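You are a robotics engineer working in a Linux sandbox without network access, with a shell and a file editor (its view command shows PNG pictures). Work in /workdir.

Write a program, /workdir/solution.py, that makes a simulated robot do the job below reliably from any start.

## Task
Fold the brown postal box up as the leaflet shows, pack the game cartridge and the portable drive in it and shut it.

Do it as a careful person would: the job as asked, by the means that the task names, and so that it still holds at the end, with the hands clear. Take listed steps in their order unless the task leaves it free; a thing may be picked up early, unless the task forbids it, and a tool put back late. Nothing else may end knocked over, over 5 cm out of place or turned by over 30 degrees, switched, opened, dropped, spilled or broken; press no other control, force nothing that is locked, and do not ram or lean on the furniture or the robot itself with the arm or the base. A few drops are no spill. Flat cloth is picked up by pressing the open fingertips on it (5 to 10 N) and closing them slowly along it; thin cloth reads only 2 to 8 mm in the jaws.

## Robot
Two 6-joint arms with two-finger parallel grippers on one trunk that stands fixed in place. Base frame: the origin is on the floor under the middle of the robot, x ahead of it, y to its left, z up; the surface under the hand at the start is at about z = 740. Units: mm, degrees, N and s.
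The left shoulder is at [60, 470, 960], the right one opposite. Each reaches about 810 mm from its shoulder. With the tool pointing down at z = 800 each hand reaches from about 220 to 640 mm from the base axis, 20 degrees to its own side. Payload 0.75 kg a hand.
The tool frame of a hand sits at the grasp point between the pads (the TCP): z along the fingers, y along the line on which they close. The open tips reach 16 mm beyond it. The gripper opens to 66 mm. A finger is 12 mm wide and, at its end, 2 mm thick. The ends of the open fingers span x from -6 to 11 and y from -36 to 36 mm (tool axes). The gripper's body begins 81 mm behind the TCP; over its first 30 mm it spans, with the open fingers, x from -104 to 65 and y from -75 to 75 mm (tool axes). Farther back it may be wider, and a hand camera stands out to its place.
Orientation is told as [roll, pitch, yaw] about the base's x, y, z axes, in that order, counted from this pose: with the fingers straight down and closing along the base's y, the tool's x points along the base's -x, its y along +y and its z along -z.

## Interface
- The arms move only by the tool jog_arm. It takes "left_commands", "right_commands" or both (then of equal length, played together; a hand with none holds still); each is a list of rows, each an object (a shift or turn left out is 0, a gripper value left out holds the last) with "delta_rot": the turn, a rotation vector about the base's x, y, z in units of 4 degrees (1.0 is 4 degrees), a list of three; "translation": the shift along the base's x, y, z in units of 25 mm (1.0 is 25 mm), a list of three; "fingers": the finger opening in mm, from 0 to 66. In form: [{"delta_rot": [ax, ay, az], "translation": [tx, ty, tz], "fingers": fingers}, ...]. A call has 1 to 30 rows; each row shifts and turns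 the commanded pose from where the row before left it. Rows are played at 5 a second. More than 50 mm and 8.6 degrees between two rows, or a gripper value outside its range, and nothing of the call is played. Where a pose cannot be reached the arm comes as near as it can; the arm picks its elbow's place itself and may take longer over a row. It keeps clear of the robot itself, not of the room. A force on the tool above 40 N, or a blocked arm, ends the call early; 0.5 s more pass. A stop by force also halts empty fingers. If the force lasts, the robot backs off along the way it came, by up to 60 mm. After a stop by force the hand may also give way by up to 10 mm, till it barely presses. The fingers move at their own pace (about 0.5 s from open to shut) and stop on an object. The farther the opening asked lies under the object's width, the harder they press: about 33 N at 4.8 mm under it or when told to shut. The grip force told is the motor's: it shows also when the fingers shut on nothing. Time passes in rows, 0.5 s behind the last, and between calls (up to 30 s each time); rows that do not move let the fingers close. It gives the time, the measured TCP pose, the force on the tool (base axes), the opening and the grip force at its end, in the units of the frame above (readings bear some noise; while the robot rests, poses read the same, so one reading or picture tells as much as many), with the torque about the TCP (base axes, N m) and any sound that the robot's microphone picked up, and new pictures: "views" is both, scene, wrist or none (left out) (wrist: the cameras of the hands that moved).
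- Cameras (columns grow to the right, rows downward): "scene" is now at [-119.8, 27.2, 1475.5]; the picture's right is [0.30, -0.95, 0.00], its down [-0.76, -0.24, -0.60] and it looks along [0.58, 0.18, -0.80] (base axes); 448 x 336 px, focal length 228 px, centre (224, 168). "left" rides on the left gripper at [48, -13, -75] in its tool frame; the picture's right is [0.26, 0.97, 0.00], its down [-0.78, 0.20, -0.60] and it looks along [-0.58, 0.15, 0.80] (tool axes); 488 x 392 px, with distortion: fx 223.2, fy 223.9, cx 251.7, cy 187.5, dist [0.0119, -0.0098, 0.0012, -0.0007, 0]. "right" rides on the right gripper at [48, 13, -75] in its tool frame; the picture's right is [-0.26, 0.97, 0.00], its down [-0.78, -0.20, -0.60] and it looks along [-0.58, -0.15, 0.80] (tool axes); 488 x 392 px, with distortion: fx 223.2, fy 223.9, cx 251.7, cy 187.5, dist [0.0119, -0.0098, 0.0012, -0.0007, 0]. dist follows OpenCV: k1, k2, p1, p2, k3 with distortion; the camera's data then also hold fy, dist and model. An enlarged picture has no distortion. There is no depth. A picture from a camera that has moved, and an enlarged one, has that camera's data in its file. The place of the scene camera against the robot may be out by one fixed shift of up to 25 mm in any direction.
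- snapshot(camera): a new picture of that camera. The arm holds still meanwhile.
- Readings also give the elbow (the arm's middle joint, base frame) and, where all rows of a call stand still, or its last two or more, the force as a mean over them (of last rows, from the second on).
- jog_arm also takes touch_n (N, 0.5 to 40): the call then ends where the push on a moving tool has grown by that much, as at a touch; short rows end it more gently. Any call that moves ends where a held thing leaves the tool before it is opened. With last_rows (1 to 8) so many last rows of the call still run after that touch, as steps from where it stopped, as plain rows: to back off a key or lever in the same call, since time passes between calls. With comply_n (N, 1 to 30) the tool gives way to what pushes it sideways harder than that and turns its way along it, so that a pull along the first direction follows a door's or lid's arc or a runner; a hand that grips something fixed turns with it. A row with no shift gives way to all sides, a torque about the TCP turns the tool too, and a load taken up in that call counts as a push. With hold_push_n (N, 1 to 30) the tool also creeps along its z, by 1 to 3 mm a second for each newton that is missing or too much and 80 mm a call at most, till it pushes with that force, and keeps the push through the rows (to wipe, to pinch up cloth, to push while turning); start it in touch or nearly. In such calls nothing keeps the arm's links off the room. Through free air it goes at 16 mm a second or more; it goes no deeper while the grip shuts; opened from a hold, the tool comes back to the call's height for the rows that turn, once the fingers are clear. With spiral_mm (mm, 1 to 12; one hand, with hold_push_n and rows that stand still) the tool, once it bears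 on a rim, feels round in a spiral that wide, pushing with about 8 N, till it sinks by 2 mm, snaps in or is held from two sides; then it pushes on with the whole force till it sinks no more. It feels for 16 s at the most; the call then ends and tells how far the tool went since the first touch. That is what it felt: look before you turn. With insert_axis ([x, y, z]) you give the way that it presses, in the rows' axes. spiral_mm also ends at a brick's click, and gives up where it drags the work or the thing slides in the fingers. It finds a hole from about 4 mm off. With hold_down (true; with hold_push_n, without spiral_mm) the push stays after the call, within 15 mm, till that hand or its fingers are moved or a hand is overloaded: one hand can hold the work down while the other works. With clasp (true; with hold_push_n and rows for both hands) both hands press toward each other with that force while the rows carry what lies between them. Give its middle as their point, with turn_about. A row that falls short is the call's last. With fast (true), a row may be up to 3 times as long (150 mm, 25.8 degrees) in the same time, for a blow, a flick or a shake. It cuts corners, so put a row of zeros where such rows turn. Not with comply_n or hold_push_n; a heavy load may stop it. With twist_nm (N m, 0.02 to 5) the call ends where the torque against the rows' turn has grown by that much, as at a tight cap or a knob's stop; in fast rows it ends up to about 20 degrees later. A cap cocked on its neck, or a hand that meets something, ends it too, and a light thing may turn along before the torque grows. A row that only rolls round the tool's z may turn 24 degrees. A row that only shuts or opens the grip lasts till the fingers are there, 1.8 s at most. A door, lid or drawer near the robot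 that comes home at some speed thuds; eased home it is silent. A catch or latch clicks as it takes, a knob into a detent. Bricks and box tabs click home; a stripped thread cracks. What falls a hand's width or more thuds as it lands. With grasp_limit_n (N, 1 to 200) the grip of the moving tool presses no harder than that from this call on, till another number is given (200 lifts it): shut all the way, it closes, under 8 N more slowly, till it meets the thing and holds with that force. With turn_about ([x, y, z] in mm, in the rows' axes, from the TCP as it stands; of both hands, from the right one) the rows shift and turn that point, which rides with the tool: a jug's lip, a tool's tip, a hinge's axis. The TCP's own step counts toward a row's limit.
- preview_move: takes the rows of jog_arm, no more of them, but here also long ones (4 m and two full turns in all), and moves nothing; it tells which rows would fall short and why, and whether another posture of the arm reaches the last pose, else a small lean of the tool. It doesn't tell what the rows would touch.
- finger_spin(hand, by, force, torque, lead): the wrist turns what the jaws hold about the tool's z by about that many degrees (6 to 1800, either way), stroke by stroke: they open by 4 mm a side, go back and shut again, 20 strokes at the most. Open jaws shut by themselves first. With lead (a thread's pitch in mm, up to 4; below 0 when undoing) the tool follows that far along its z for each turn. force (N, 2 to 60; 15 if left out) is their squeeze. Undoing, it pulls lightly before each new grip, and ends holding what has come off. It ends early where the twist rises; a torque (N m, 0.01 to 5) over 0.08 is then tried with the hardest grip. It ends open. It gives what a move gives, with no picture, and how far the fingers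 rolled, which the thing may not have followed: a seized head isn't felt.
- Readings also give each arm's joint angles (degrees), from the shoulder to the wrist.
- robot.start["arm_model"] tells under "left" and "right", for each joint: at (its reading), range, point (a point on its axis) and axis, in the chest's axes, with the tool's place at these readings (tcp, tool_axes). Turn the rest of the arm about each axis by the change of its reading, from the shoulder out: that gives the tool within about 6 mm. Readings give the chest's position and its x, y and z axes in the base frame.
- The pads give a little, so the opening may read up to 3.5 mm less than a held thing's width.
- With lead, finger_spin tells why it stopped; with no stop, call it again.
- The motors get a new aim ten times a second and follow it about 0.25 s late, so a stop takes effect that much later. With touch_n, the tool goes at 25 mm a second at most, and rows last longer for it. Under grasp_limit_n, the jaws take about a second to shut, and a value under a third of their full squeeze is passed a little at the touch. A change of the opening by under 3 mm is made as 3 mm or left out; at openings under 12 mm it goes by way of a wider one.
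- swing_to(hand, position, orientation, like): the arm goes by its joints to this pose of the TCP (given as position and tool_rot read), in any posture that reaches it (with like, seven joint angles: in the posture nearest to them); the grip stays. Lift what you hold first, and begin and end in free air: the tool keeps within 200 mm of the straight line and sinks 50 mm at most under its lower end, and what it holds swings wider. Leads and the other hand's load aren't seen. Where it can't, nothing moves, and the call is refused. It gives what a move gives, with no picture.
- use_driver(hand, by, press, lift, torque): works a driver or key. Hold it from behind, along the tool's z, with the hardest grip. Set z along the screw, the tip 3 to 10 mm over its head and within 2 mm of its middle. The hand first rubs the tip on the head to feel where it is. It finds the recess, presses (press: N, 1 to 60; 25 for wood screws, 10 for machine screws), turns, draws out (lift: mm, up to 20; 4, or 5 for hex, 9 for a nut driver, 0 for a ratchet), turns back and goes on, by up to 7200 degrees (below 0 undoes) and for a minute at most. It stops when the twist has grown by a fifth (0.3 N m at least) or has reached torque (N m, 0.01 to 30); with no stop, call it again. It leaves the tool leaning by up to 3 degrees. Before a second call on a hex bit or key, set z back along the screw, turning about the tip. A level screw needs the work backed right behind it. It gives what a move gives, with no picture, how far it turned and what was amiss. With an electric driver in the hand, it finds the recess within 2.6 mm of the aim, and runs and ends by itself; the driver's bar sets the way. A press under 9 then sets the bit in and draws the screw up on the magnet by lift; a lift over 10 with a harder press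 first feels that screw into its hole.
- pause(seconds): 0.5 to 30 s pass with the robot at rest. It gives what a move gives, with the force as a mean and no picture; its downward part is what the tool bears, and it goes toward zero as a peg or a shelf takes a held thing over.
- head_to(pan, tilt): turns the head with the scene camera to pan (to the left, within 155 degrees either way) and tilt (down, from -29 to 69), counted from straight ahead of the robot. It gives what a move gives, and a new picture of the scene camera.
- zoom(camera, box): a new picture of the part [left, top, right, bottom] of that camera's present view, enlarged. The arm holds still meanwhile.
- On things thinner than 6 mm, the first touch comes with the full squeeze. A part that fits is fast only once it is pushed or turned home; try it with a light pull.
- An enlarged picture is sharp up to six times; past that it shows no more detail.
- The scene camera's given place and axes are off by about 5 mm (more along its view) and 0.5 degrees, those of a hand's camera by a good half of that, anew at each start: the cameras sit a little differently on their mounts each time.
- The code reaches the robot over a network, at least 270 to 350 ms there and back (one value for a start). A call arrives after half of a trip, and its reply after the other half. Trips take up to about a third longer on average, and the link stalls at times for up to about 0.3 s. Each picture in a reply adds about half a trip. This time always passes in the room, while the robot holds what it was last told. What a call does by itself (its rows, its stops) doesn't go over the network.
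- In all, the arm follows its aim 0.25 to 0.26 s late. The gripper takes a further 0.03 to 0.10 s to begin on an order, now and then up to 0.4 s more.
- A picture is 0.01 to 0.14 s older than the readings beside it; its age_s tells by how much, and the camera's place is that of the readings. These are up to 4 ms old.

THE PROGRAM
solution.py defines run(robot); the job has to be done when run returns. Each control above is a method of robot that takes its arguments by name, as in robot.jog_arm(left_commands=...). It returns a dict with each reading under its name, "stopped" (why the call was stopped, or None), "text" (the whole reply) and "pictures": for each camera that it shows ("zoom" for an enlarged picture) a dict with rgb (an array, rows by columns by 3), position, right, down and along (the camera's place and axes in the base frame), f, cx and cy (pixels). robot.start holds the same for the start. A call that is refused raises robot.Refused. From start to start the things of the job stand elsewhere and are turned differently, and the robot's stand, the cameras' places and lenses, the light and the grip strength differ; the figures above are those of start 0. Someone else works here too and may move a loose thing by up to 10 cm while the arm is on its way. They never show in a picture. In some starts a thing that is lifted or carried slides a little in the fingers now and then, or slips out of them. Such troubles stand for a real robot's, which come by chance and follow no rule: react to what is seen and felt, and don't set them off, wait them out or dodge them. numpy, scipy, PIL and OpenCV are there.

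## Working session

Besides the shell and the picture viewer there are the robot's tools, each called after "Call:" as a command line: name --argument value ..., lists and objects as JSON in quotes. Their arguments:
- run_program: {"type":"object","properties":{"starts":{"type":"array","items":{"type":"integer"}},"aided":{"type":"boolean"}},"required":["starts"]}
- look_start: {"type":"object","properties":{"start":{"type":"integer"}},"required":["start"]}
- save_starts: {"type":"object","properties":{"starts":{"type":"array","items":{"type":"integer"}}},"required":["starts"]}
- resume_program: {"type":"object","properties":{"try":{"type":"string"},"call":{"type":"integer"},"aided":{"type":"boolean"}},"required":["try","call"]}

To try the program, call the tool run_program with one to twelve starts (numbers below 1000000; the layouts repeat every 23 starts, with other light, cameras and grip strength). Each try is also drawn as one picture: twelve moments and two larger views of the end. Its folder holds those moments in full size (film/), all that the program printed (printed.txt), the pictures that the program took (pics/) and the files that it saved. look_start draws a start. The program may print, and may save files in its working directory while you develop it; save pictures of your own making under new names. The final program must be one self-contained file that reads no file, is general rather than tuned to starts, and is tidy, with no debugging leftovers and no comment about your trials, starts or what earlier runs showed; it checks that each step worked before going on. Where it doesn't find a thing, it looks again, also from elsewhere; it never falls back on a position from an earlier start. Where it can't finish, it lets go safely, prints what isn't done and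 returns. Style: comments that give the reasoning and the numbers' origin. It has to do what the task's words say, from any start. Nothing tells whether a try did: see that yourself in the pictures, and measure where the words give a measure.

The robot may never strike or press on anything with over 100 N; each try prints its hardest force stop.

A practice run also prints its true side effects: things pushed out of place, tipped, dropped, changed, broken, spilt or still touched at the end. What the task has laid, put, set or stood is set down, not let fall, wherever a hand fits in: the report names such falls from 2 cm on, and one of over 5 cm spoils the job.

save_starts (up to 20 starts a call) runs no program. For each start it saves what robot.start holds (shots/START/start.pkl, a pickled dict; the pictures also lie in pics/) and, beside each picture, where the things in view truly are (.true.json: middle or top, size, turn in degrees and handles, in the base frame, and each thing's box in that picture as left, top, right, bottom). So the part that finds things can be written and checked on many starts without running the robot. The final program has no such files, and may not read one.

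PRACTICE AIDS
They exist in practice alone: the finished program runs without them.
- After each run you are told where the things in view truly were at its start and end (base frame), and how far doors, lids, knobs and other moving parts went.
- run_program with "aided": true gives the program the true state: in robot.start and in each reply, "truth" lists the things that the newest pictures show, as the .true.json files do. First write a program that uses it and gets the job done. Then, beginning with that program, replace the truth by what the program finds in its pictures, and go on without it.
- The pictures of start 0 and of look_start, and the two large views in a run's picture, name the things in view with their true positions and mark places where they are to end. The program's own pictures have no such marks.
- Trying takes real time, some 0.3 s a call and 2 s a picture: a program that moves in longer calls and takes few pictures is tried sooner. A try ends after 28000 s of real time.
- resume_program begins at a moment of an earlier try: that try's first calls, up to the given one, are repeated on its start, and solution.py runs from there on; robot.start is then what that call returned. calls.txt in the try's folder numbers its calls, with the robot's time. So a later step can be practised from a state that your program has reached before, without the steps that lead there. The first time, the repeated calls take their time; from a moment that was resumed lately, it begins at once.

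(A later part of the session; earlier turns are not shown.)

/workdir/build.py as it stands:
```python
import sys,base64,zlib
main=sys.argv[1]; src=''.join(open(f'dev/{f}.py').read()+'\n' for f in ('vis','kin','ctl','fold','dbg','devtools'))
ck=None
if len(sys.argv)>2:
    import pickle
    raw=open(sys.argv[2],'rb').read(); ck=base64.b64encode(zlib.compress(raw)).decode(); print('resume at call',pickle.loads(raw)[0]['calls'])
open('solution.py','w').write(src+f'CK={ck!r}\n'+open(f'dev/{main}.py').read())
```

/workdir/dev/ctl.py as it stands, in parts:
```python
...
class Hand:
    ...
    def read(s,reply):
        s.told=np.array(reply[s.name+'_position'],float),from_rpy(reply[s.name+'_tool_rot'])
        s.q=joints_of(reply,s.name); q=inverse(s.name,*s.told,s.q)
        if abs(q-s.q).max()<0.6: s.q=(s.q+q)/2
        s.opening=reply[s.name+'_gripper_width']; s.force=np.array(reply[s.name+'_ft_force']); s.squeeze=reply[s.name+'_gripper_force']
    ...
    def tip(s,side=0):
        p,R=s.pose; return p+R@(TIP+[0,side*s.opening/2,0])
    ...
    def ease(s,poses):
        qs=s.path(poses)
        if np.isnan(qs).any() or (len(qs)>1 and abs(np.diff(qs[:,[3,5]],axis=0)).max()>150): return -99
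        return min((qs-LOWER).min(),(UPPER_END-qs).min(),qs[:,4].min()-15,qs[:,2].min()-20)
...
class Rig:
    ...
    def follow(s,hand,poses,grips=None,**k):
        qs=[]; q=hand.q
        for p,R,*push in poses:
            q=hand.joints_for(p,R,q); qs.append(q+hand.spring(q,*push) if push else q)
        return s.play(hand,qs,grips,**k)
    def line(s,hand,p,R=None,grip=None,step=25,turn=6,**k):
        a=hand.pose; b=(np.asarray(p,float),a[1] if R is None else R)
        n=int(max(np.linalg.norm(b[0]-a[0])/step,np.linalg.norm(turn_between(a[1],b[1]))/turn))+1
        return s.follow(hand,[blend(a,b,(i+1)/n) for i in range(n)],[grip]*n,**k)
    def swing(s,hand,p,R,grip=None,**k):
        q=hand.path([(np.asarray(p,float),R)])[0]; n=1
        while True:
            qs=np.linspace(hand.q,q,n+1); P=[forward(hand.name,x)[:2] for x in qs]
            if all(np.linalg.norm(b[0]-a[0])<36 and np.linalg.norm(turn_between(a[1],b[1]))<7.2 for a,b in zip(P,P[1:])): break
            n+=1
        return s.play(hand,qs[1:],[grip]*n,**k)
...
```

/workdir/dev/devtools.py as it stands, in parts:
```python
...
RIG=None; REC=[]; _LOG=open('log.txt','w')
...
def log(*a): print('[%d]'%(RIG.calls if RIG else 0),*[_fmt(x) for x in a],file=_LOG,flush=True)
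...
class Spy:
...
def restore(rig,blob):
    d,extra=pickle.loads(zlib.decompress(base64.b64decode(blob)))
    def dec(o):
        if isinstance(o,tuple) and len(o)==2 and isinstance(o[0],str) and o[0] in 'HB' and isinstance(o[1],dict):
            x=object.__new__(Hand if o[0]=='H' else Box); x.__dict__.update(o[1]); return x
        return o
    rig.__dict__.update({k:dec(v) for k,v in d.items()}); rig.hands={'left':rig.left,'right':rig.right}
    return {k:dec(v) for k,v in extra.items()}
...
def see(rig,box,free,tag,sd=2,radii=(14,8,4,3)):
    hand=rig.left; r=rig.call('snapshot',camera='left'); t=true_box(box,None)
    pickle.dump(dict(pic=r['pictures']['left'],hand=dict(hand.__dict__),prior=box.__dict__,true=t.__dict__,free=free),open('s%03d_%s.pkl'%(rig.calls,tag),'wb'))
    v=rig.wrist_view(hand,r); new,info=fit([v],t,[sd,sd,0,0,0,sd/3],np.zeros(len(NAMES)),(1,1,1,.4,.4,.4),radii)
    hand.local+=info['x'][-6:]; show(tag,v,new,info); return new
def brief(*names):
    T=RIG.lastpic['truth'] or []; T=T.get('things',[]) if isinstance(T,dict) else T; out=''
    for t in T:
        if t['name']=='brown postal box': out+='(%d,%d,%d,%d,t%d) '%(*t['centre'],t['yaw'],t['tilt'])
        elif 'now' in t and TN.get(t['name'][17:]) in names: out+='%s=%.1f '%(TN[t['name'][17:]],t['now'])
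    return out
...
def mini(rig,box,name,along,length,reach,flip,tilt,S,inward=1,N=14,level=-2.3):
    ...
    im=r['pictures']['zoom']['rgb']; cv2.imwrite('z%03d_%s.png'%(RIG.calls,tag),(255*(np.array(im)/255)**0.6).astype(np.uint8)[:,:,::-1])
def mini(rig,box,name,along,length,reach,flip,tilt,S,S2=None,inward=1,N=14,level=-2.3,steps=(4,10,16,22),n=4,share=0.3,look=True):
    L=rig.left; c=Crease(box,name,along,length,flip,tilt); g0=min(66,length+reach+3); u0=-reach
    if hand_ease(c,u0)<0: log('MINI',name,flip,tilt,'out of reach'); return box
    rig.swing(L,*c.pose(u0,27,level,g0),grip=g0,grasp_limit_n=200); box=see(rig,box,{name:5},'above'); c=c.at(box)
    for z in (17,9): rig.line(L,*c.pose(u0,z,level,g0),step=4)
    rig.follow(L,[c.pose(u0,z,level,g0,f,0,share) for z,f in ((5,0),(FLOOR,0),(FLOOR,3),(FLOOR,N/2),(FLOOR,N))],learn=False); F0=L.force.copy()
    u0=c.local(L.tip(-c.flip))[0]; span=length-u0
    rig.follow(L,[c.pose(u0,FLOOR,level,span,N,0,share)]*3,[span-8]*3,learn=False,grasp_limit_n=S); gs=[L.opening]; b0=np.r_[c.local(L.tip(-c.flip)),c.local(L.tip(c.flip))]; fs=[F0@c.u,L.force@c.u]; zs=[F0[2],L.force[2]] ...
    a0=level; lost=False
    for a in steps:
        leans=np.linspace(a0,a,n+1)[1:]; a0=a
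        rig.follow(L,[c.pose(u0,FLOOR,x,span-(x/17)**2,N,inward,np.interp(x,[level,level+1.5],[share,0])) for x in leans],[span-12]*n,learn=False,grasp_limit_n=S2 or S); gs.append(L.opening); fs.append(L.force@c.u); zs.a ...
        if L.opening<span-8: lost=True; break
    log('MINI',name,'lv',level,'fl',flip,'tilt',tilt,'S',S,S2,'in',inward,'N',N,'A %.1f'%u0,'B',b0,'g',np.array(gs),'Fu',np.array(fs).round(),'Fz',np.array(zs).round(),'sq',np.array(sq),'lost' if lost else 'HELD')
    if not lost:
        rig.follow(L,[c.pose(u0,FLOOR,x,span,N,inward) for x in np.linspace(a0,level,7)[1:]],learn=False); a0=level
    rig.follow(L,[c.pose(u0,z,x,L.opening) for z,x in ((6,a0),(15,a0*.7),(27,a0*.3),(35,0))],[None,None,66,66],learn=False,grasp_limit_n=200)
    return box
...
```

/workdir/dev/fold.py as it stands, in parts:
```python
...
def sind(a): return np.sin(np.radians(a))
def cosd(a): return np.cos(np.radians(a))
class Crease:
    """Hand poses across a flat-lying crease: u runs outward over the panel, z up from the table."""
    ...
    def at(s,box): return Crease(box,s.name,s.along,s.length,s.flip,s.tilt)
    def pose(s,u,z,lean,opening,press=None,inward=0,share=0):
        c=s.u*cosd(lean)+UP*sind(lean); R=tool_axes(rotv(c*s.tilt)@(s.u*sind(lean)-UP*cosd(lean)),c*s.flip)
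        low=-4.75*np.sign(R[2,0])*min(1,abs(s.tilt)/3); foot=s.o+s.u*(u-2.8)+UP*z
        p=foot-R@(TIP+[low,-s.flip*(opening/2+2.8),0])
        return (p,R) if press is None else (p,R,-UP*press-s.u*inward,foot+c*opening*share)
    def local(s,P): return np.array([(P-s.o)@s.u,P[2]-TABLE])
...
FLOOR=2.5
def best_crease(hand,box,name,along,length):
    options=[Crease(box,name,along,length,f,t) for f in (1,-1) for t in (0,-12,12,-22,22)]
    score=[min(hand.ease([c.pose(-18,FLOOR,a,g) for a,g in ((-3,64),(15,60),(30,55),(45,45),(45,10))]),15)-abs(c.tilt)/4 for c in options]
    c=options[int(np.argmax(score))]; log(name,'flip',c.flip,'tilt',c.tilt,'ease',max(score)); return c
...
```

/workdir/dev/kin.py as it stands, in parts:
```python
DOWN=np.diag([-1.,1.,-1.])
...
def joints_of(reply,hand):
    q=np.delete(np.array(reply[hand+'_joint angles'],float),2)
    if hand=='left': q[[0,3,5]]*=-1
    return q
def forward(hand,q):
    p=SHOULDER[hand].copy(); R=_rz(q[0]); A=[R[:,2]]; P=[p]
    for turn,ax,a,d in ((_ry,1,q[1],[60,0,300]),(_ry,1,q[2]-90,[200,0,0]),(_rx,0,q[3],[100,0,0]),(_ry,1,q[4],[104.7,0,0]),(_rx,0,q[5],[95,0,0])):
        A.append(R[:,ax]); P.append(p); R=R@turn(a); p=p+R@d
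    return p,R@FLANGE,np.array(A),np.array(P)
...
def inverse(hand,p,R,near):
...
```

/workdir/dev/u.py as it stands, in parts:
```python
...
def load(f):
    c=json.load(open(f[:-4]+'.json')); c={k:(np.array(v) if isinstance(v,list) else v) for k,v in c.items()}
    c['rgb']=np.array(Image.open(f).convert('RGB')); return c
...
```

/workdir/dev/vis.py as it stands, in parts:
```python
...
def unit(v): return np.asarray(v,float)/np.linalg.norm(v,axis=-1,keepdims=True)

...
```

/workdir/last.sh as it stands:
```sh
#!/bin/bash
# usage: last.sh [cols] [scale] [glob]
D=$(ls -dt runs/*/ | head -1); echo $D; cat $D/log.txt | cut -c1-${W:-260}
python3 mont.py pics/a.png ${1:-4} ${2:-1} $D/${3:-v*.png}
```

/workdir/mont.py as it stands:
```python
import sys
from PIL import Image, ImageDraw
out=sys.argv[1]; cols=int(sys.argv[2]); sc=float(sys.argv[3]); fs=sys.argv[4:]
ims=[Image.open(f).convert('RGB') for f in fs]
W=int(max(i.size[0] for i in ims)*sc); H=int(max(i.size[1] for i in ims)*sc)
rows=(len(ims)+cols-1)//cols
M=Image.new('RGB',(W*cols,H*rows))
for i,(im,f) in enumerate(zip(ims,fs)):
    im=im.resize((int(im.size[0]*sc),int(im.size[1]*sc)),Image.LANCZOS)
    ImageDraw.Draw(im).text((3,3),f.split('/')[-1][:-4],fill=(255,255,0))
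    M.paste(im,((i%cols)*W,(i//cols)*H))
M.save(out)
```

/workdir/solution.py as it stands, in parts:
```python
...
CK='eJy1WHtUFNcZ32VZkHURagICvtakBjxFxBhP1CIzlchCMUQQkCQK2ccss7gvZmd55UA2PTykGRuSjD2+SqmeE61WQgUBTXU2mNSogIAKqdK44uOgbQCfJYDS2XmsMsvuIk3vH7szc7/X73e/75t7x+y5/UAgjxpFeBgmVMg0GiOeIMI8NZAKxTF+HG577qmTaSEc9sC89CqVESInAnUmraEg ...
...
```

```bash
cd /workdir && cat > t.py <<'EOF'
import pickle,sys
src=''.join(open(f'dev/{f}.py').read()+'\n' for f in ('vis','kin','ctl','fold'))
exec(src)
np.set_printoptions(suppress=True,precision=2,linewidth=200)
R=pickle.load(open(sys.argv[1]+'/rec.pkl','rb')); a,b=int(sys.argv[2]),int(sys.argv[3])
for i,(n,k,r,cmd) in enumerate(R[a:b]):
    if n!='jog_arm': continue
    q=joints_of(r,'left'); p,Rm,A,P=forward('left',q)
    F=np.array(r['left_ft_force']); T=np.array(r['left_ft_torque'])
    tau=np.array([A[j]@(T+np.cross(p-P[j],F)/1000) for j in range(6)])
    qc=inverse('left',*cmd['left'],q)
    print(i+a,'z %.1f'%p[2],'ln %.1f'%np.degrees(np.arcsin(Rm[0,2])),'g',r['left_gripper_width'],r['left_gripper_force'],'F',F,'tau',tau,'dq',q-qc)
EOF
python3 t.py runs/036_start20 0 47
```

```text
0 z 860.7 ln 2.1 g 65.9 0.0 F [ 8.2 -6.1 -2.5] tau [-0.66  0.12 -2.92 -0.48 -1.88 -0.16] dq [-0.24  1.9  -0.47  0.22  0.42 -0.61]
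1 z 918.9 ln 1.7 g 65.9 0.0 F [-0.5 -0.4 -5.8] tau [-0.17  2.27  1.63 -0.05 -0.   -0.06] dq [-0.25  1.84  0.8  -0.    0.14 -0.25]
2 z 782.0 ln 0.5 g 65.9 0.1 F [-10.1   1.9   2.9] tau [-0.82  0.44  3.1  -0.36  2.05 -0.13] dq [-0.23  0.52  1.11  0.15 -0.39 -0.46]
3 z 772.4 ln 0.0 g 65.9 0.0 F [-10.9   2.9   3.1] tau [-0.83  0.67  3.55 -0.    2.3   0.18] dq [-0.21  0.5   1.04  0.06 -0.12  0.15]
4 z 765.2 ln 0.2 g 65.9 0.0 F [-9.1  3.2  4.4] tau [-0.3  -0.08  2.78  0.05  2.09  0.11] dq [-0.2   0.41  0.99  0.02 -0.21  0.26]
5 z 757.2 ln 0.1 g 65.9 0.1 F [ 4.  -1.6 17.7] tau [ 0.01 -8.66 -5.1  -0.28 -0.12 -0.03] dq [-0.2  -0.83 -0.62 -0.44  0.21 -0.12]
6 z 756.8 ln -0.3 g 61.4 8.4 F [ 3.5 -1.9 17.5] tau [-0.   -8.76 -5.19 -0.46 -0.33 -0.23] dq [-0.15 -0.67 -0.82 -0.53  0.65 -0.31]
7 z 761.3 ln 5.9 g 61.0 6.9 F [ 9.2 -2.1  7.8] tau [ 0.73 -4.98 -5.    0.07 -1.4  -0.02] dq [ 0.45  0.45 -0.93 -0.11  0.36  0.09]
8 z 765.1 ln 11.6 g 60.2 7.9 F [10.1 -2.4  6.8] tau [ 0.61 -4.67 -5.3   0.32 -1.68  0.14] dq [ 0.63  0.43 -0.95 -0.19 -0.08  0.73]
9 z 766.6 ln 16.7 g 49.8 0.1 F [ 7.5 -3.   8.2] tau [-0.02 -5.   -5.02  0.28 -1.54  0.1 ] dq [ 0.43  0.42 -0.63 -0.19 -0.04  0.46]
10 z 792.4 ln 2.2 g 65.9 0.1 F [-10.5   4.    2.1] tau [-0.1   0.88  3.69 -0.    2.22 -0.03] dq [-0.3   0.4   1.05 -0.02 -0.32 -0.2 ]
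11 z 848.2 ln 1.5 g 65.9 0.2 F [-0.7  0.7 -5.3] tau [ 0.2   2.56  1.69  0.08  0.15 -0.02] dq [-0.22  2.56  0.17  0.12  0.25 -0.06]
12 z 786.2 ln -0.0 g 65.9 0.1 F [-10.9   3.9   2.4] tau [-0.18  0.94  3.78  0.    2.39 -0.04] dq [-0.41  0.41  0.75  0.04  0.51 -0.48]
13 z 773.2 ln 0.2 g 65.9 0.1 F [ 1.5 -1.8  4. ] tau [-0.45 -2.21 -1.66 -0.24 -0.33 -0.08] dq [-0.48  0.55 -0.17  0.2   0.21 -0.53]
14 z 763.6 ln 0.1 g 65.9 0.0 F [ 1.7 -1.9  3.6] tau [-0.48 -2.03 -1.59 -0.21 -0.32 -0.06] dq [-0.46  0.65 -0.11  0.28  0.05 -0.49]
15 z 756.9 ln 0.2 g 65.9 0.5 F [ 5.8 -3.5 18.3] tau [-0.37 -9.24 -6.01 -0.53 -0.47 -0.18] dq [-0.49 -0.71 -0.78 -0.24  0.32 -0.47]
16 z 756.9 ln -0.1 g 61.2 7.8 F [ 1.  -1.6 19.2] tau [-0.5  -8.86 -4.47 -0.42  0.3  -0.05] dq [-0.41 -0.65 -0.89 -0.32  0.66 -0.4 ]
17 z 761.9 ln 6.2 g 61.0 4.0 F [ 9.8 -2.9  8.9] tau [ 0.33 -5.73 -5.71  0.15 -1.69  0.13] dq [ 0.2   0.34 -0.83  0.17  0.13 -0.05]
18 z 765.8 ln 11.9 g 60.4 2.5 F [10.7 -2.6  8.1] tau [ 0.69 -5.36 -5.87  0.28 -1.84  0.07] dq [ 0.4   0.4  -0.99  0.03 -0.15  0.26]
19 z 768.4 ln 17.0 g 60.2 2.3 F [11.6 -3.8  5.7] tau [ 0.4  -4.56 -6.03  0.29 -2.13  0.04] dq [ 0.52  0.46 -1.13 -0.58  0.06  1.04]
20 z 769.4 ln 22.4 g 50.2 0.1 F [ 5.1 -2.6  7.6] tau [-0.13 -4.23 -3.99  0.25 -1.05  0.02] dq [ 0.18  0.37 -0.61 -0.08 -0.22  0.29]
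21 z 790.6 ln 2.3 g 65.7 0.1 F [-9.9  3.8  2.9] tau [-0.08  0.38  3.26  0.02  2.04 -0.03] dq [-0.46  0.5   1.25  0.3  -0.58 -0.46]
22 z 847.9 ln 2.0 g 65.7 0.0 F [-0.4  0.4 -5.6] tau [ 0.12  2.62  1.63 -0.05  0.09 -0.02] dq [-0.34  1.76  1.26  0.19 -0.34 -0.27]
23 z 784.0 ln -0.1 g 65.7 0.1 F [-10.4   3.5   2.5] tau [-0.26  0.83  3.58 -0.03  2.28 -0.06] dq [-0.65  0.26  1.27  0.2   0.14 -0.68]
24 z 772.4 ln -0.0 g 65.7 0.0 F [ 1.3 -2.   3.2] tau [-0.62 -1.75 -1.36 -0.24 -0.24 -0.04] dq [-0.37  0.48  0.14 -0.12  0.02 -0.15]
25 z 762.8 ln -0.2 g 65.7 0.2 F [-2.3  1.7  2.4] tau [ 0.32 -0.71  0.39  0.14  0.44  0.03] dq [ 0.01  0.65  0.15 -0.15  0.06  0.25]
26 z 757.4 ln 0.2 g 65.9 0.1 F [ 5.2 -1.  17.7] tau [ 0.46 -8.57 -5.24 -0.13 -0.13 -0.02] dq [ 0.2  -0.82 -0.47 -0.17  0.37 -0.28]
27 z 756.6 ln -0.2 g 61.6 6.2 F [ 2.9 -0.8 19.1] tau [ 0.21 -9.11 -5.03 -0.11 -0.03 -0.07] dq [ 0.18 -0.57 -0.76 -0.25  0.81 -0.37]
28 z 770.1 ln 22.7 g 52.2 3.1 F [ 8.9 -2.6  4.9] tau [ 0.6  -3.71 -4.8   0.29 -1.42 -0.08] dq [ 0.39  0.55 -0.87  0.7   0.07 -0.99]
29 z 792.2 ln 2.6 g 65.9 0.2 F [-10.6   3.6   2.6] tau [-0.27  0.67  3.61 -0.06  2.23 -0.04] dq [-0.4   0.53  1.    0.46 -0.41 -0.54]
30 z 850.5 ln 2.4 g 65.9 0.0 F [-1.  -0.1 -6.7] tau [-0.2   3.16  2.03 -0.15  0.14 -0.02] dq [-0.23  1.96  0.92 -0.13 -0.25 -0.2 ]
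31 z 784.7 ln 4.5 g 65.9 0.0 F [ 6.3 -4.1 -5.9] tau [ 0.04  0.54 -2.28  0.22 -1.26  0.15] dq [ 0.07  1.68 -0.32  0.04  0.02  0.39]
32 z 773.6 ln 4.3 g 65.9 0.1 F [ 3.4 -0.3  4.1] tau [ 0.48 -1.55 -1.8   0.22 -0.47  0.07] dq [ 0.1   0.4  -0.11 -0.2  -0.13  0.12]
33 z 764.2 ln 4.2 g 65.9 0.1 F [ 2.2 -0.5  3.8] tau [ 0.24 -1.33 -1.36  0.13 -0.32  0.05] dq [-0.06  0.46  0.04 -0.25 -0.37 -0.02]
34 z 758.0 ln 3.8 g 65.5 0.0 F [-0.4 -1.9 19.3] tau [-0.51 -5.84 -3.33  0.1  -0.68  0.05] dq [-0.58 -0.55 -0.37  0.35 -0.52 -0.24]
35 z 758.5 ln 4.1 g 59.3 7.8 F [ 1.7 -1.5 16.7] tau [-0.15 -5.26 -3.47  0.17 -0.75  0.12] dq [-0.44 -0.5  -0.61  0.56 -0.6  -0.5 ]
36 z 760.7 ln -1.9 g 59.1 7.1 F [-7.6  2.6 17.3] tau [-0.63 -3.84  0.79 -0.21  1.14 -0.12] dq [-0.65 -0.45  0.43  0.1  -0.46 -0.42]
37 z 762.8 ln -7.7 g 58.3 8.1 F [-7.2  2.4 16.9] tau [-0.54 -3.86  0.72 -0.27  1.33 -0.17] dq [-0.58 -0.42  0.51 -0.48 -0.17 -0.21]
38 z 764.5 ln -13.2 g 57.8 6.4 F [-10.6   2.   19.9] tau [-1.1  -4.23  1.69 -0.61  2.29 -0.3 ] dq [-0.79 -0.46  0.62 -0.47 -0.03 -0.53]
39 z 766.0 ln -19.1 g 57.2 7.3 F [-9.7  2.1 21.8] tau [-0.98 -4.89  1.38 -0.63  2.66 -0.22] dq [-1.02 -0.48  0.61 -0.5   0.54 -0.78]
40 z 760.5 ln 3.7 g 47.1 0.0 F [ 5.2 -0.7 11.6] tau [ 0.76 -3.81 -3.37  0.1  -0.67 -0.01] dq [ 0.46  0.19 -0.67 -0.87  0.26  0.52]
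41 z 792.1 ln 2.1 g 65.9 0.0 F [-2.7 -0.2 -6.1] tau [-0.48  1.99  1.86 -0.15  0.37 -0.03] dq [-0.1   1.28  1.15 -0.07 -0.72  0.09]
42 z 853.9 ln 2.1 g 65.9 0.1 F [-1.5  1.1 -6.7] tau [ 0.02  2.    2.15 -0.03  0.31 -0.03] dq [-0.26  1.49  0.57  0.11 -0.15 -0.25]
43 z 784.0 ln 3.9 g 65.9 0.1 F [2.3 0.2 4.4] tau [ 0.44 -1.52 -1.46  0.17 -0.36  0.02] dq [ 0.01  0.18 -0.34 -0.3   0.48 -0.04]
44 z 772.0 ln 4.0 g 65.9 0.1 F [ 2.9 -1.3  4.2] tau [ 0.26 -1.65 -1.97  0.06 -0.57 -0.02] dq [ 0.05  0.38 -0.14 -0.57 -0.11  0.3 ]
45 z 764.1 ln 3.7 g 65.9 0.3 F [-0.2  1.2  4.2] tau [ 0.23 -0.86 -0.03  0.04  0.26 -0.01] dq [-0.03  0.41  0.05 -0.87  0.09  0.67]
46 z 758.1 ln 3.9 g 65.7 0.1 F [-1.8  1.6 16.9] tau [-0.16 -4.68 -1.63  0.28 -0.21  0.19] dq [-0.16 -0.56 -0.54  0.02 -0.47  0.35]
```

```bash
cd /workdir && python3 - <<'EOF'
s=open('dev/devtools.py').read()
s=s.replace("share=0.3,look=True):","share=0.3,N2=None):")
s=s.replace("rig.follow(L,[c.pose(u0,FLOOR,x,span-(x/17)**2,N,inward,np.interp(x,[level,level+1.5],[share,0])) for x in leans],[span-12]*n","rig.follow(L,[c.pose(u0,FLOOR,x,span-(x/17)**2,N2 or N,inward,np.interp(x,[level,level+1.5],[share,0])) for x in leans],[span-12]*n")
s=s.replace("'N',N,'A %.1f'","'N',N,N2,'A %.1f'")
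open('dev/devtools.py','w').write(s)
EOF
cat > dev/p1.py <<'EOF'
def run(robot):
    global RIG
    robot=Spy(robot); RIG=rig=Rig(robot)
    ex=restore(rig,CK); box=ex['box']; L=rig.left
    rig.swing(L,[430,300,860],DOWN,grip=66); st=(4,12,20,28,36)
    for name,along,length,reach,flip,tilt,S,S2,kw in (('side+',0,48.1,12.5,1,0,8,None,dict(N2=26,steps=st)),('wing+',185,39.6,21,1,12,8,4,dict(N2=26,steps=st)),('flap',0,39.2,21,1,0,8,4,dict(N2=22,steps=st)),('inner',0,44.3,16,1,0,8,4,dict(N2=18,steps=st))):
        rig.line(L,L.pose[0]+[0,0,60]); c=best_crease(L,box,name,along,length); box=mini(rig,box,name,along,length,reach,c.flip,c.tilt,S,S2,**kw)
EOF
python3 build.py p1 runs/021_start20/ck_cal.pkl
```

```text
resume at call 10
```

Call:
resume_program --try "021_start20" --call 10 --aided true

```text
start 20: the program ran to its end; ended at 92 s after 40 calls; force stops 0; side effects: none; picture: runs/038_start20/film.png
truly, at the start (base frame, mm): brown postal box middle [403.0, 299.0, 741.0], turned 0.0 degrees; game cartridge middle [425.0, 71.0, 748.0], turned 82.0 degrees; brown postal box inside top [403.0, 301.0, 743.0], turned 0.0 degrees; portable drive middle [379.0, -37.0, 748.0], turned 175.0 degrees; video lead middle [310.0, -130.0, 743.0]; brown postal box inner wall middle [402.0, 156.0, 741.0], turned to 0.0 degrees (shut 90.0, open 0.0); brown postal box back wall middle [403.0, 387.0, 741.0], turned to -0.0 degrees (shut 90.0, open 0.0); brown postal box left front ear middle [292.0, 209.0, 741.0], turned to -0.0 degrees (shut 90.0, open 0.0); brown postal box lid middle [404.0, 470.0, 741.0], turned to -0.0 degrees (shut 90.0, open 0.0); brown postal box left back ear middle [293.0, 387.0, 741.0], turned to 0.0 degrees (shut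 90.0, open 0.0); brown postal box left lid wing middle [304.0, 473.0, 741.0], turned to 0.0 degrees (shut 90.0, open 0.0); brown postal box wall top middle [402.0, 183.0, 741.0], turned to -0.0 degrees (shut 90.0, open 0.0); video plug middle [430.0, -102.0, 745.0], turned -90.0 degrees; brown postal box front wall middle [403.0, 211.0, 741.0], turned to -0.0 degrees (shut 90.0, open 0.0); brown postal box left side middle [292.0, 299.0, 741.0], turned to -0.0 degrees (shut 90.0, open 0.0); brown postal box lid flap middle [404.0, 549.0, 741.0], turned to 0.0 degrees (shut 90.0, open 0.0)
truly, at the end (base frame, mm): brown postal box middle [403.0, 303.0, 742.0], turned 0.0 degrees; game cartridge middle [425.0, 71.0, 748.0], turned 82.0 degrees; brown postal box inside top [403.0, 305.0, 743.0], turned 0.0 degrees; portable drive middle [379.0, -37.0, 748.0], turned 175.0 degrees; brown postal box inner wall middle [403.0, 160.0, 742.0], turned to -0.1 degrees (shut 90.0, open 0.0); brown postal box wall top middle [403.0, 187.0, 742.0], turned to 0.8 degrees (shut 90.0, open 0.0); brown postal box front wall middle [403.0, 215.0, 742.0], turned to -0.0 degrees (shut 90.0, open 0.0); brown postal box right front ear middle [514.0, 213.0, 742.0], turned to -0.0 degrees (shut 90.0, open 0.0); brown postal box left front ear middle [293.0, 213.0, 742.0], turned to 0.0 degrees (shut 90.0, open 0.0); brown postal box right side middle [514.0, 303.0, 742.0], turned to 1.2 degrees (shut 90.0, open 0.0); brown postal box left side middle [292.0, 303.0, 742.0], turned to 0.0 degrees (shut 90.0, open 0.0); brown postal box back wall middle [403.0, 391.0, 742.0], turned to -0.0 degrees (shut 90.0, open 0.0); brown postal box right back ear middle [514.0, 391.0, 742.0], turned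 to 0.0 degrees (shut 90.0, open 0.0); brown postal box left back ear middle [293.0, 391.0, 742.0], turned to 0.1 degrees (shut 90.0, open 0.0); video plug middle [430.0, -102.0, 745.0], turned -90.0 degrees; brown postal box lid middle [403.0, 474.0, 741.0], turned to 0.0 degrees (shut 90.0, open 0.0)
truly, parts that move: brown postal box inner wall turns from 90 (shut) to 0 (open) degrees: 0 at the start, -0.1 to 7.9 on the way, -0.1 at the end; brown postal box back wall turns from 90 (shut) to 0 (open) degrees: -0 at the start, -0.1 to 0.1 on the way, -0 at the end; brown postal box left front ear turns from 90 (shut) to 0 (open) degrees: -0 at the start, -0 to -0 on the way, 0 at the end; brown postal box lid turns from 90 (shut) to 0 (open) degrees: -0 at the start, -0 to 0.1 on the way, 0 at the end; brown postal box left back ear turns from 90 (shut) to 0 (open) degrees: 0 at the start, 0 to 0.1 on the way, 0.1 at the end; brown postal box left lid wing turns from 90 (shut) to 0 (open) degrees: 0 at the start, 0 to 0.1 on the way, 0.1 at the end; brown postal box wall top turns from 90 (shut) to 0 (open) degrees: -0 at the start, -0 to 8.8 on the way, 0.8 at the end; brown postal box front wall turns from 90 (shut) to 0 (open) degrees: -0 at the start, -0.1 to -0 on the way, -0 at the end
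```

```bash
cd /workdir && ./last.sh 4 1 | grep -v "see above"
```

```text
runs/038_start20/
[12] side+ flip 1 tilt 12 ease 10.59
[19] MINI side+ lv -2.30 fl 1 tilt 12 S 8 None in 1 N 14 26 A -13.4 B [-11.4   2.5  50.    0.2] g [61.4 49.8] Fu [-3.  6.  6.] Fz [17. 15. 20.] sq [8.3 0. ] lost
[21] wing+ flip -1 tilt -22 ease 6.63
[28] MINI wing+ lv -2.30 fl -1 tilt -22 S 8 4 in 1 N 14 26 A -23.0 B [-22.9   3.1  39.9   0.9] g [62.9 51.1] Fu [2. 7. 6.] Fz [21. 20. 26.] sq [6.3 0. ] lost
[30] flap flip 1 tilt 0 ease 15.00
[38] MINI flap lv -2.30 fl 1 tilt 0 S 8 4 in 1 N 14 22 A -20.3 B [-20.3   1.6  39.6  -0.7] g [59.9 59.7 50. ] Fu [-1. -0.  2.  2.] Fz [16. 13. 10.  8.] sq [7.2 4.1 0. ] lost
[40] inner flip -1 tilt 0 ease 15.00
[49] MINI inner lv -2.30 fl -1 tilt 0 S 8 4 in 1 N 14 18 A -16.7 B [-16.9   2.6  44.5   0.4] g [61.4 61.2 60.4 50.5] Fu [1. 4. 6. 9. 7.] Fz [22. 21. 15. 13. 11.] sq [7.9 4.1 2.1 0.2] lost
```

```bash
cd /workdir && cat > t.py <<'EOF'
import pickle,sys
src=''.join(open(f'dev/{f}.py').read()+'\n' for f in ('vis','kin','ctl','fold'))
exec(src)
np.set_printoptions(suppress=True,precision=1,linewidth=200)
d,extra=pickle.load(open('runs/021_start20/ck_cal.pkl','rb'))
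H=object.__new__(Hand); H.__dict__.update(d['right'][1]); print(H.pose[0],H.q)
T=np.array([538,299,741.])
best=[]
for x in range(440,620,20):
  for y in range(20,200,15):
    for z in (800,820,850):
      for el in (20,30,40,50):
        for az in (50,60,70,80,90):
          dirn=np.array([cosd(az)*cosd(el),sind(az)*cosd(el),-sind(el)])
          for roll in (0,):
            up=unit(UP-dirn*(dirn@UP)); R=np.c_[up,np.cross(dirn,up),dirn]
            p=np.array([x,y,z],float)
            body=np.array([(a,b,-c) for a in(-104,65) for b in (-75,75) for c in (81,111)])@R.T+p
            if body[:,2].min()<775: continue
            e=H.ease([(p,R)])
            if e<3: continue
            cam=p+R@H.mount[0]; dd=(T-cam)@(R@H.mount[1]); uv=dd[:2]/dd[2]*223+[251,187]
            if not(60<uv[0]<430 and 40<uv[1]<200): continue
            best.append((np.linalg.norm(T-cam),x,y,z,el,az,round(e),cam.round().tolist(),uv.round().tolist()))
best.sort(); 
for b in best[:12]: print(b)
EOF
python3 t.py
```

```text
[ 351.6 -297.9 1064.4] [30.1 -4.8 94.8  0.8 89.  30.1]
(np.float64(257.09629019123923), 480, 140, 820, 40, 50, 4, [473.0, 112.0, 905.0], [181.0, 53.0])
(np.float64(263.88034103374935), 500, 125, 820, 40, 60, 4, [498.0, 96.0, 905.0], [184.0, 43.0])
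(np.float64(264.08298942334363), 500, 125, 820, 40, 50, 4, [493.0, 97.0, 905.0], [158.0, 62.0])
(np.float64(264.10416758288295), 440, 185, 850, 30, 70, 4, [438.0, 143.0, 929.0], [305.0, 91.0])
(np.float64(266.59615765776346), 460, 170, 850, 30, 70, 5, [458.0, 128.0, 929.0], [282.0, 92.0])
(np.float64(267.394540637491), 440, 170, 850, 40, 70, 4, [443.0, 141.0, 935.0], [293.0, 49.0])
(np.float64(268.03693048165815), 440, 185, 850, 30, 50, 4, [424.0, 146.0, 929.0], [257.0, 97.0])
(np.float64(268.21500740354514), 480, 125, 820, 40, 50, 6, [473.0, 97.0, 905.0], [171.0, 46.0])
(np.float64(270.30427057644135), 460, 155, 850, 40, 70, 4, [463.0, 126.0, 935.0], [268.0, 50.0])
(np.float64(270.4356397787097), 440, 170, 850, 30, 80, 5, [446.0, 128.0, 929.0], [324.0, 83.0])
(np.float64(270.72960279502666), 440, 170, 850, 40, 50, 4, [433.0, 142.0, 935.0], [239.0, 59.0])
(np.float64(271.377985881535), 480, 155, 850, 30, 70, 5, [478.0, 113.0, 929.0], [259.0, 93.0])
```

```bash
cd /workdir && python3 - <<'EOF'
import json,glob
for s in range(23):
    f=sorted(glob.glob(f'shots/{s}/pics/*scene*.true.json') or glob.glob(f'shots/{s}/*scene*.true.json'))[0]
    T=json.load(open(f)); T=T.get('things',T) if isinstance(T,dict) else T
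    o={t['name']:t for t in T}
    g=lambda n:'(%d,%d,%d)'%(o[n]['centre'][0],o[n]['centre'][1],o[n].get('yaw',0)) if n in o else '-'
    print(s,g('brown postal box'),g('game cartridge'),g('portable drive'))
EOF
cat dev/base.py dev/p2.py | head -70
```

```text
0 (408,292,-29) (351,13,175) (458,53,136)
1 (311,251,-19) (539,64,69) (443,56,-99)
2 (459,327,29) (341,6,-138) (514,60,-163)
3 (317,311,-112) (259,74,177) (527,50,-81)
4 (434,273,-91) (367,1,-152) (508,20,12)
5 (363,370,-36) (419,-35,15) (436,91,24)
6 (483,377,-54) (324,-25,44) (462,58,-158)
7 (360,288,-62) (339,-12,168) (506,93,-80)
8 (362,318,-62) (253,44,-129) (388,60,-163)
9 (366,327,-30) (306,44,-159) (467,59,-46)
10 (335,294,-73) (313,51,-139) (517,55,-139)
11 (363,320,-76) (282,25,-53) (486,33,46)
12 (417,341,-91) (430,151,-78) (462,18,-158)
13 (458,323,7) (312,24,101) (453,4,-144)
14 (392,243,12) (302,2,-68) (439,8,-21)
15 (349,244,-87) (360,19,-142) (549,74,50)
16 (317,251,-84) (335,34,-109) (608,94,127)
17 (460,299,63) (328,-26,-15) (541,34,-21)
18 (433,377,-124) (283,152,83) (442,-8,-50)
19 (385,303,-111) (275,36,-45) (410,66,-61)
20 (403,299,0) (425,71,82) (379,-37,175)
21 (425,278,-80) (392,24,74) (517,81,142)
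22 (329,251,-56) (317,19,-128) (590,85,107)
import numpy as np, pickle, cv2
from scipy.spatial.transform import Rotation as Rot
R0=np.diag([-1.,1.,-1.])
def rpy2R(rpy): return Rot.from_euler('xyz',rpy,degrees=True).as_matrix()@R0
def R2rpy(R): return Rot.from_matrix(R@R0).as_euler('xyz',degrees=True)
LOG=[]
class Bot:
    def __init__(s,robot):
        s.r=robot; s.last=robot.start
        s.cmd={h:s.pose(h) for h in('left','right')}
    def pose(s,h): return np.array(s.last[h+'_position'],float), rpy2R(s.last[h+'_tool_rot'])
    def call(s,name,**k):
        r=getattr(s.r,name)(**k)
        LOG.append((name,k,{a:b for a,b in r.items() if a!='pictures'}, {c:{a:b for a,b in p.items() if a!='rgb'} for c,p in r.get('pictures',{}).items()}))
        if 'left_position' in r: s.last=r
        return r
    def rows(s,h,p,R,step=30,rstep=7,g=None,n=None):
        p0,Rc=s.cmd[h]; d=np.array(p,float)-p0; w=Rot.from_matrix(R@Rc.T).as_rotvec(degrees=True)
        n=n or max(1,int(np.ceil(max(np.linalg.norm(d)/step,np.linalg.norm(w)/rstep))))
        row={'translation':(d/n/25).tolist(),'delta_rot':(w/n/4).tolist()}
        if g is not None: row['fingers']=g
        s.cmd[h]=(np.array(p,float),R)
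        return [dict(row) for _ in range(n)]
    def go(s,h,p,R=None,step=30,rstep=7,g=None,**k):
        if R is None: R=s.cmd[h][1]
        rows=s.rows(h,p,R,step,rstep,g)
        for i in range(0,len(rows),30):
            r=s.call('jog_arm',**{h+'_commands':rows[i:i+30]},**k)
            if r['stopped']: print('STOP',r['stopped']); break
        return r
    def rep(s,h,tag=''):
        p,R=s.pose(h); pc,Rc=s.cmd[h]
        print(tag,h,np.round(p,1),'err',np.round(p-pc,1),np.round(Rot.from_matrix(R@Rc.T).as_rotvec(degrees=True),1),'F',s.last[h+'_ft_force'],'g',s.last[h+'_gripper_width'])
    def zoom_at(s,P,half,pic=None):
        pic=pic or s.scene
        u,v=proj(pic,P); 
        return s.call('zoom',camera='scene',box=[int(u-half),int(v-half*.75),int(u+half),int(v+half*.75)])
def proj(s,p):
    d=np.array(p)-s['position']; z=d@s['along']
    return s['cx']+s['f']*(d@s['right'])/z, s['cy']+s['f']*(d@s['down'])/z
def dump(): pickle.dump(LOG,open('log.pkl','wb'))
def run(robot):
    global RIG
    robot=Spy(robot); RIG=rig=Rig(robot); L,Rt=rig.left,rig.right
    np.set_printoptions(precision=2)
    rig.swing(Rt,[350,-300,1050],DOWN)
    def cq(tag): log(tag,'q',L.q.round(0),'c-q',inverse('left',*L.cmd,L.q)-L.q,'F',L.force)
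    def sync():
        p,R=L.cmd; rpy=Rot.from_matrix(R@DOWN.T).as_euler('xyz',degrees=True); q=L.q.copy(); q[[0,3,5]]*=-1
        t=rig.last['time']; r=rig.call('swing_to',hand='left',position=p.tolist(),orientation=rpy.tolist(),like=np.insert(q,2,0).tolist()); log(r['time']-t,r['stopped']); cq('sync')
    log(robot.start['left_tool_rot'])
    global FRICTION; FRICTION=FRICTION*0
    sync()
    for rep_ in range(2):
        for p,rpy in (([400,300,850],[0,0,0]),([380,330,830],[0,25,90]),([420,280,840],[20,-15,-90]),([400,300,850],[0,0,0])):
            rig.swing(L,p,from_rpy(rpy),learn=False); cq('swing')
        sync()
    rng=np.random.default_rng(0)
    for p,rpy in (([400,300,800],[0,0,90]),([300,330,800],[0,30,90])):
        rig.swing(L,p,from_rpy(rpy),learn=False); c=L.goal.copy()
        for d in (2,.2,.2,-.3,-.3,-.3,-.3,-.3,-.3,-2,2):
            c=c+d*np.array([1,-1,1,1,1,1]); rig.play(L,[c],learn=False); cq('%.1f'%d)
        rig.call('pause',seconds=1); cq('pause'); rig.call('pause',seconds=3); cq('pause')
```

```bash
cd /workdir && cat runs/035_start20/log.txt | cut -c1-150; grep -h "lift\|close\|press" runs/029_start20/log.txt runs/02[4-8]_start20/log.txt | cut -c1-150 | head -30
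```

```text
[52]    lift A -11.9,3.0 B 48.7,2.0 ln -1.0 F 10,17 g 60.6 7.9 (418,299,741,-2,t0) side+=1.9 
[52] [0.18, 0.9, -0.47]
[54]    lift A -11.7,3.2 B 48.8,4.1 ln 0.9 F 10,18 g 60.6 8.2 (418,299,741,-1,t0) side+=4.3 
[54] [0.11, 0.91, -0.36]
[56]    lift A -11.8,3.2 B 48.5,6.2 ln 2.8 F 10,17 g 60.4 7.2 (418,299,741,-1,t0) side+=6.9 
[56] [0.16, 0.82, -0.39]
[58]    lift A -12.0,3.4 B 48.2,8.3 ln 4.7 F 11,16 g 60.4 7.4 (418,299,741,-1,t0) side+=9.3 
[58] [0.17, 0.83, -0.26]
[60]    lift A -11.9,3.3 B 48.0,9.4 ln 5.8 F 11,16 g 60.2 7.2 (418,299,741,-1,t0) side+=10.6 
[60] [0.13, 0.8, -0.36]
[62]    lift A -12.1,3.3 B 47.6,10.4 ln 6.8 F 12,18 g 60.2 7.0 (418,299,741,-1,t0) side+=11.8 
[62] [0.21, 0.79, -0.28]
[64]    lift A -12.4,3.2 B 31.6,8.4 ln 6.8 F 0,23 g 44.3 1.1 (418,299,741,-1,t0) side+=0.1 
[64] [0.08, 0.58, -0.17]
[24]     press A [-13.6   4.3] B [49.9  1.6] lean -2.4 F [ 3.5 -2.7 24.2] g 63.60 0.10 box=[402, 303, 741],-1,tilt0
[25]     close A [-10.5   3.9] B [49.7  1.5] lean -2.3 F [-1.5  2.1 26.6] g 60.20 5.80 box=[402, 303, 741],-1,tilt0
[26]     lift A [-12.5   5.2] B [25.  42.1] lean 44.6 F [-15.1   4.1  23.2] g 52.60 6.20 box=[401, 302, 741],-2,tilt0 left_side=57.8
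[33]     press A [-19.7   4. ] B [46.2  3.9] lean -0.1 F [-0.3  3.4 13.9] g 65.90 1.70 box=[413, 302, 741],-1,tilt0 left_side=25.4
[48]     press A [-12.7   3.5] B [53.   0.9] lean -2.3 F [ 7.  -0.8 17.8] g 65.70 0.00 box=[416, 300, 741],-2,tilt0 left_side=83.1 left_front_ear=-1.1
[49]     close A [-10.9   3.3] B [49.3  0.9] lean -2.3 F [-0.3  3.  17.3] g 60.20 8.30 box=[416, 300, 741],-2,tilt0 left_side=83.1 left_front_ear=-1.1
[50]     lift A [-15.8   4.3] B [14.2 32.7] lean 43.3 F [ 5.7 -2.5  7.9] g 41.40 0.00 box=[416, 298, 741],0,tilt0 left_side=83.0 left_front_ear=-1.1 l
[57]     press A [-14.8   3.5] B [51.1  3.8] lean 0.2 F [ 6.1 -1.5 16.3] g 65.90 0.70 box=[414, 298, 741],0,tilt0 left_side=82.9 left_front_ear=-1.1 l
[61] pressed box=[475, 299, 742],-1,tilt0 left_side=70.3 right_side=0.9 right_front_ear=1.0 [ 8.4 -4.3 -5.7]
[70] pressed box=[520, 308, 741],2,tilt0 left_side=73.1 right_side=0.8 right_front_ear=0.9 [ 9.5 -4.  -5.5]
[80] pressed box=[566, 318, 741],4,tilt0 left_side=76.2 right_side=0.8 right_front_ear=0.8 [11.7 -5.  -5.8]
[17]     press A [-12.1   3.5] B [51.  1.] lean -2.2 F [ 1.  -0.7 20.1] g 63.10 0.10 box=[403, 299, 741],0,tilt0
[18]     close A [-10.1   3.6] B [49.8  1.2] lean -2.3 F [ 0.5  0.3 23.1] g 60.00 6.70 box=[403, 299, 741],0,tilt0
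[19]     lift A [-13.6   4.6] B [23.9 41.1] lean 44.3 F [-15.1   2.7  22.5] g 52.40 7.10 box=[403, 297, 741],-1,tilt0 left_side=57.7
[25]     press A [-19.2   3.5] B [46.7  3.5] lean -0.0 F [ 1.1  0.7 15.2] g 65.90 0.00 box=[418, 297, 742],-2,tilt0 left_side=26.5
[26]     close A [-18.5   3.7] B [40.6  3.9] lean 0.2 F [-3.8  4.4 13.6] g 59.10 0.90 box=[417, 297, 741],-2,tilt0 left_side=26.5
[26]     press A [-19.8   3.7] B [46.1  3.9] lean 0.2 F [-0.8  2.3 16. ] g 65.90 0.10 box=[418, 297, 742],-2,tilt0 left_side=26.5
[27]     close A [-19.    3.7] B [42.   4.1] lean 0.4 F [ 0.3  0.9 15.6] g 61.00 5.90 box=[417, 297, 741],-2,tilt0 left_side=27.0
[17]     press A [-21.7   4.2] B [43.2  1.3] lean -2.5 F [ 3.3 -2.  18.9] g 65.00 0.10 box=[403, 299, 741],0,tilt0
[18]     close A [-16.6   3.4] B [43.   1.2] lean -2.1 F [-2.5  0.4 24.8] g 59.70 6.20 box=[403, 299, 741],0,tilt0
[19]     lift A [-18.3   4.8] B [14.7 38.8] lean 45.8 F [-16.8  -4.2  22.2] g 47.30 7.50 box=[400, 299, 742],0,tilt0 left_lid_wing=71.6
[26]     press A [-29.8   3.1] B [36.1  2.9] lean -0.2 F [ 4.6 -2.2 10.9] g 65.90 0.70 box=[403, 299, 742],0,tilt0 left_lid_wing=39.4
```

```bash
cd /workdir && cat > dev/p1.py <<'EOF'
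def run(robot):
    global RIG
    robot=Spy(robot); RIG=rig=Rig(robot)
    ex=restore(rig,CK); box=ex['box']; L=rig.left
    rig.swing(L,[430,300,860],DOWN,grip=66); length=48.1; reach=16; g0=66; N=20
    f=lambda c:'A %.1f,%.1f B %.1f,%.1f'%(*c.local(L.tip(-c.flip)),*c.local(L.tip(c.flip)))
    for name in ('side+','side-'):
        c=Crease(box,name,0,length,1,0); rig.line(L,L.pose[0]+[0,0,50])
        rig.swing(L,*c.pose(-reach,27,-2,g0),grip=g0,grasp_limit_n=200)
        for level in (-2.4,-1.7,-1.0,-0.3):
            u0=-reach; box=see(rig,box,{name:5},'above'); c=c.at(box)
            for z in (17,9): rig.line(L,*c.pose(u0,z,level,g0),step=4)
            rig.follow(L,[c.pose(u0,z,level,g0,F,0,0.3 if level<-2 else 0) for z,F in ((5,0),(FLOOR,0),(FLOOR,3),(FLOOR,N/2),(FLOOR,N))],learn=False); out=[f(c)]
            u0=c.local(L.tip(-c.flip))[0]; span=length-u0
            for S in (7,10,14):
                rig.follow(L,[c.pose(u0,FLOOR,level,span,N,0,0.3 if level<-2 else 0)]*4,[span-12]*4,learn=False,grasp_limit_n=S,views='wrist'); out.append('| S%.0f %s g%.1f %s'%(L.squeeze,f(c),L.opening,brief(name)[1:8]))
                if L.opening<span-10: break
            log(name,level,*out)
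            rig.follow(L,[c.pose(u0,z,level,L.opening) for z in (6,15,27,27)],[None,None,66,66],learn=False,grasp_limit_n=200)
EOF
python3 build.py p1 runs/021_start20/ck_cal.pkl
```

```text
resume at call 10
```

Call:
resume_program --try "021_start20" --call 10 --aided true

```text
start 20: the program ran to its end; ended at 138 s after 69 calls; force stops 0; side effects: none; picture: runs/039_start20/film.png
truly, at the start (base frame, mm): brown postal box middle [403.0, 299.0, 741.0], turned 0.0 degrees; game cartridge middle [425.0, 71.0, 748.0], turned 82.0 degrees; brown postal box inside top [403.0, 301.0, 743.0], turned 0.0 degrees; portable drive middle [379.0, -37.0, 748.0], turned 175.0 degrees; video lead middle [310.0, -130.0, 743.0]; brown postal box inner wall middle [402.0, 156.0, 741.0], turned to 0.0 degrees (shut 90.0, open 0.0); brown postal box back wall middle [403.0, 387.0, 741.0], turned to -0.0 degrees (shut 90.0, open 0.0); brown postal box left front ear middle [292.0, 209.0, 741.0], turned to -0.0 degrees (shut 90.0, open 0.0); brown postal box lid middle [404.0, 470.0, 741.0], turned to -0.0 degrees (shut 90.0, open 0.0); brown postal box left back ear middle [293.0, 387.0, 741.0], turned to 0.0 degrees (shut 90.0, open 0.0); brown postal box left lid wing middle [304.0, 473.0, 741.0], turned to 0.0 degrees (shut 90.0, open 0.0); brown postal box wall top middle [402.0, 183.0, 741.0], turned to -0.0 degrees (shut 90.0, open 0.0); video plug middle [430.0, -102.0, 745.0], turned -90.0 degrees; brown postal box front wall middle [403.0, 211.0, 741.0], turned to -0.0 degrees (shut 90.0, open 0.0); brown postal box left side middle [292.0, 299.0, 741.0], turned to -0.0 degrees (shut 90.0, open 0.0); brown postal box lid flap middle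 [404.0, 549.0, 741.0], turned to 0.0 degrees (shut 90.0, open 0.0)
truly, at the end (base frame, mm): brown postal box middle [388.0, 307.0, 742.0], turned -1.0 degrees; game cartridge middle [425.0, 71.0, 748.0], turned 82.0 degrees; portable drive middle [379.0, -37.0, 748.0], turned 175.0 degrees; brown postal box left side middle [277.0, 308.0, 742.0], turned to 1.4 degrees (shut 90.0, open 0.0); brown postal box left back ear middle [279.0, 396.0, 742.0], turned to 0.4 degrees (shut 90.0, open 0.0); brown postal box left front ear middle [276.0, 218.0, 742.0], turned to 0.5 degrees (shut 90.0, open 0.0); brown postal box back wall middle [389.0, 395.0, 742.0], turned to 0.0 degrees (shut 90.0, open 0.0); brown postal box front wall middle [387.0, 218.0, 742.0], turned to 0.5 degrees (shut 90.0, open 0.0); brown postal box wall top middle [386.0, 191.0, 742.0], turned to -0.0 degrees (shut 90.0, open 0.0); brown postal box left lid wing middle [291.0, 482.0, 742.0], turned to 0.0 degrees (shut 90.0, open 0.0); brown postal box inner wall middle [386.0, 164.0, 742.0], turned to -0.1 degrees (shut 90.0, open 0.0); brown postal box lid middle [391.0, 478.0, 742.0], turned to -0.1 degrees (shut 90.0, open 0.0); brown postal box right side middle [499.0, 305.0, 742.0], turned to 0.8 degrees (shut 90.0, open 0.0); brown postal box right back ear middle [500.0, 393.0, 742.0], turned to 0.3 degrees (shut 90.0, open 0.0); brown postal box right front ear middle [497.0, 215.0, 742.0], turned to 0.4 degrees (shut 90.0, open 0.0); brown postal box lid flap middle [392.0, 556.0, 742.0], turned to -0.0 degrees (shut 90.0, open 0.0)
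truly, parts that move: brown postal box inner wall turns from 90 (shut) to 0 (open) degrees: 0 at the start, -0.1 to 0 on the way, -0.1 at the end; brown postal box back wall turns from 90 (shut) to 0 (open) degrees: -0 at the start, -0 to 0.1 on the way, 0 at the end; brown postal box left front ear turns from 90 (shut) to 0 (open) degrees: -0 at the start, -0 to 0.5 on the way, 0.5 at the end; brown postal box lid turns from 90 (shut) to 0 (open) degrees: -0 at the start, -0.1 to -0 on the way, -0.1 at the end; brown postal box left back ear turns from 90 (shut) to 0 (open) degrees: 0 at the start, 0 to 0.4 on the way, 0.4 at the end; brown postal box left lid wing turns from 90 (shut) to 0 (open) degrees: 0 at the start, 0 to 0 on the way, 0 at the end; brown postal box wall top turns from 90 (shut) to 0 (open) degrees: -0 at the start, -0.1 to -0 on the way, -0 at the end; brown postal box front wall turns from 90 (shut) to 0 (open) degrees: -0 at the start, -0 to 0.5 on the way, 0.5 at the end
```

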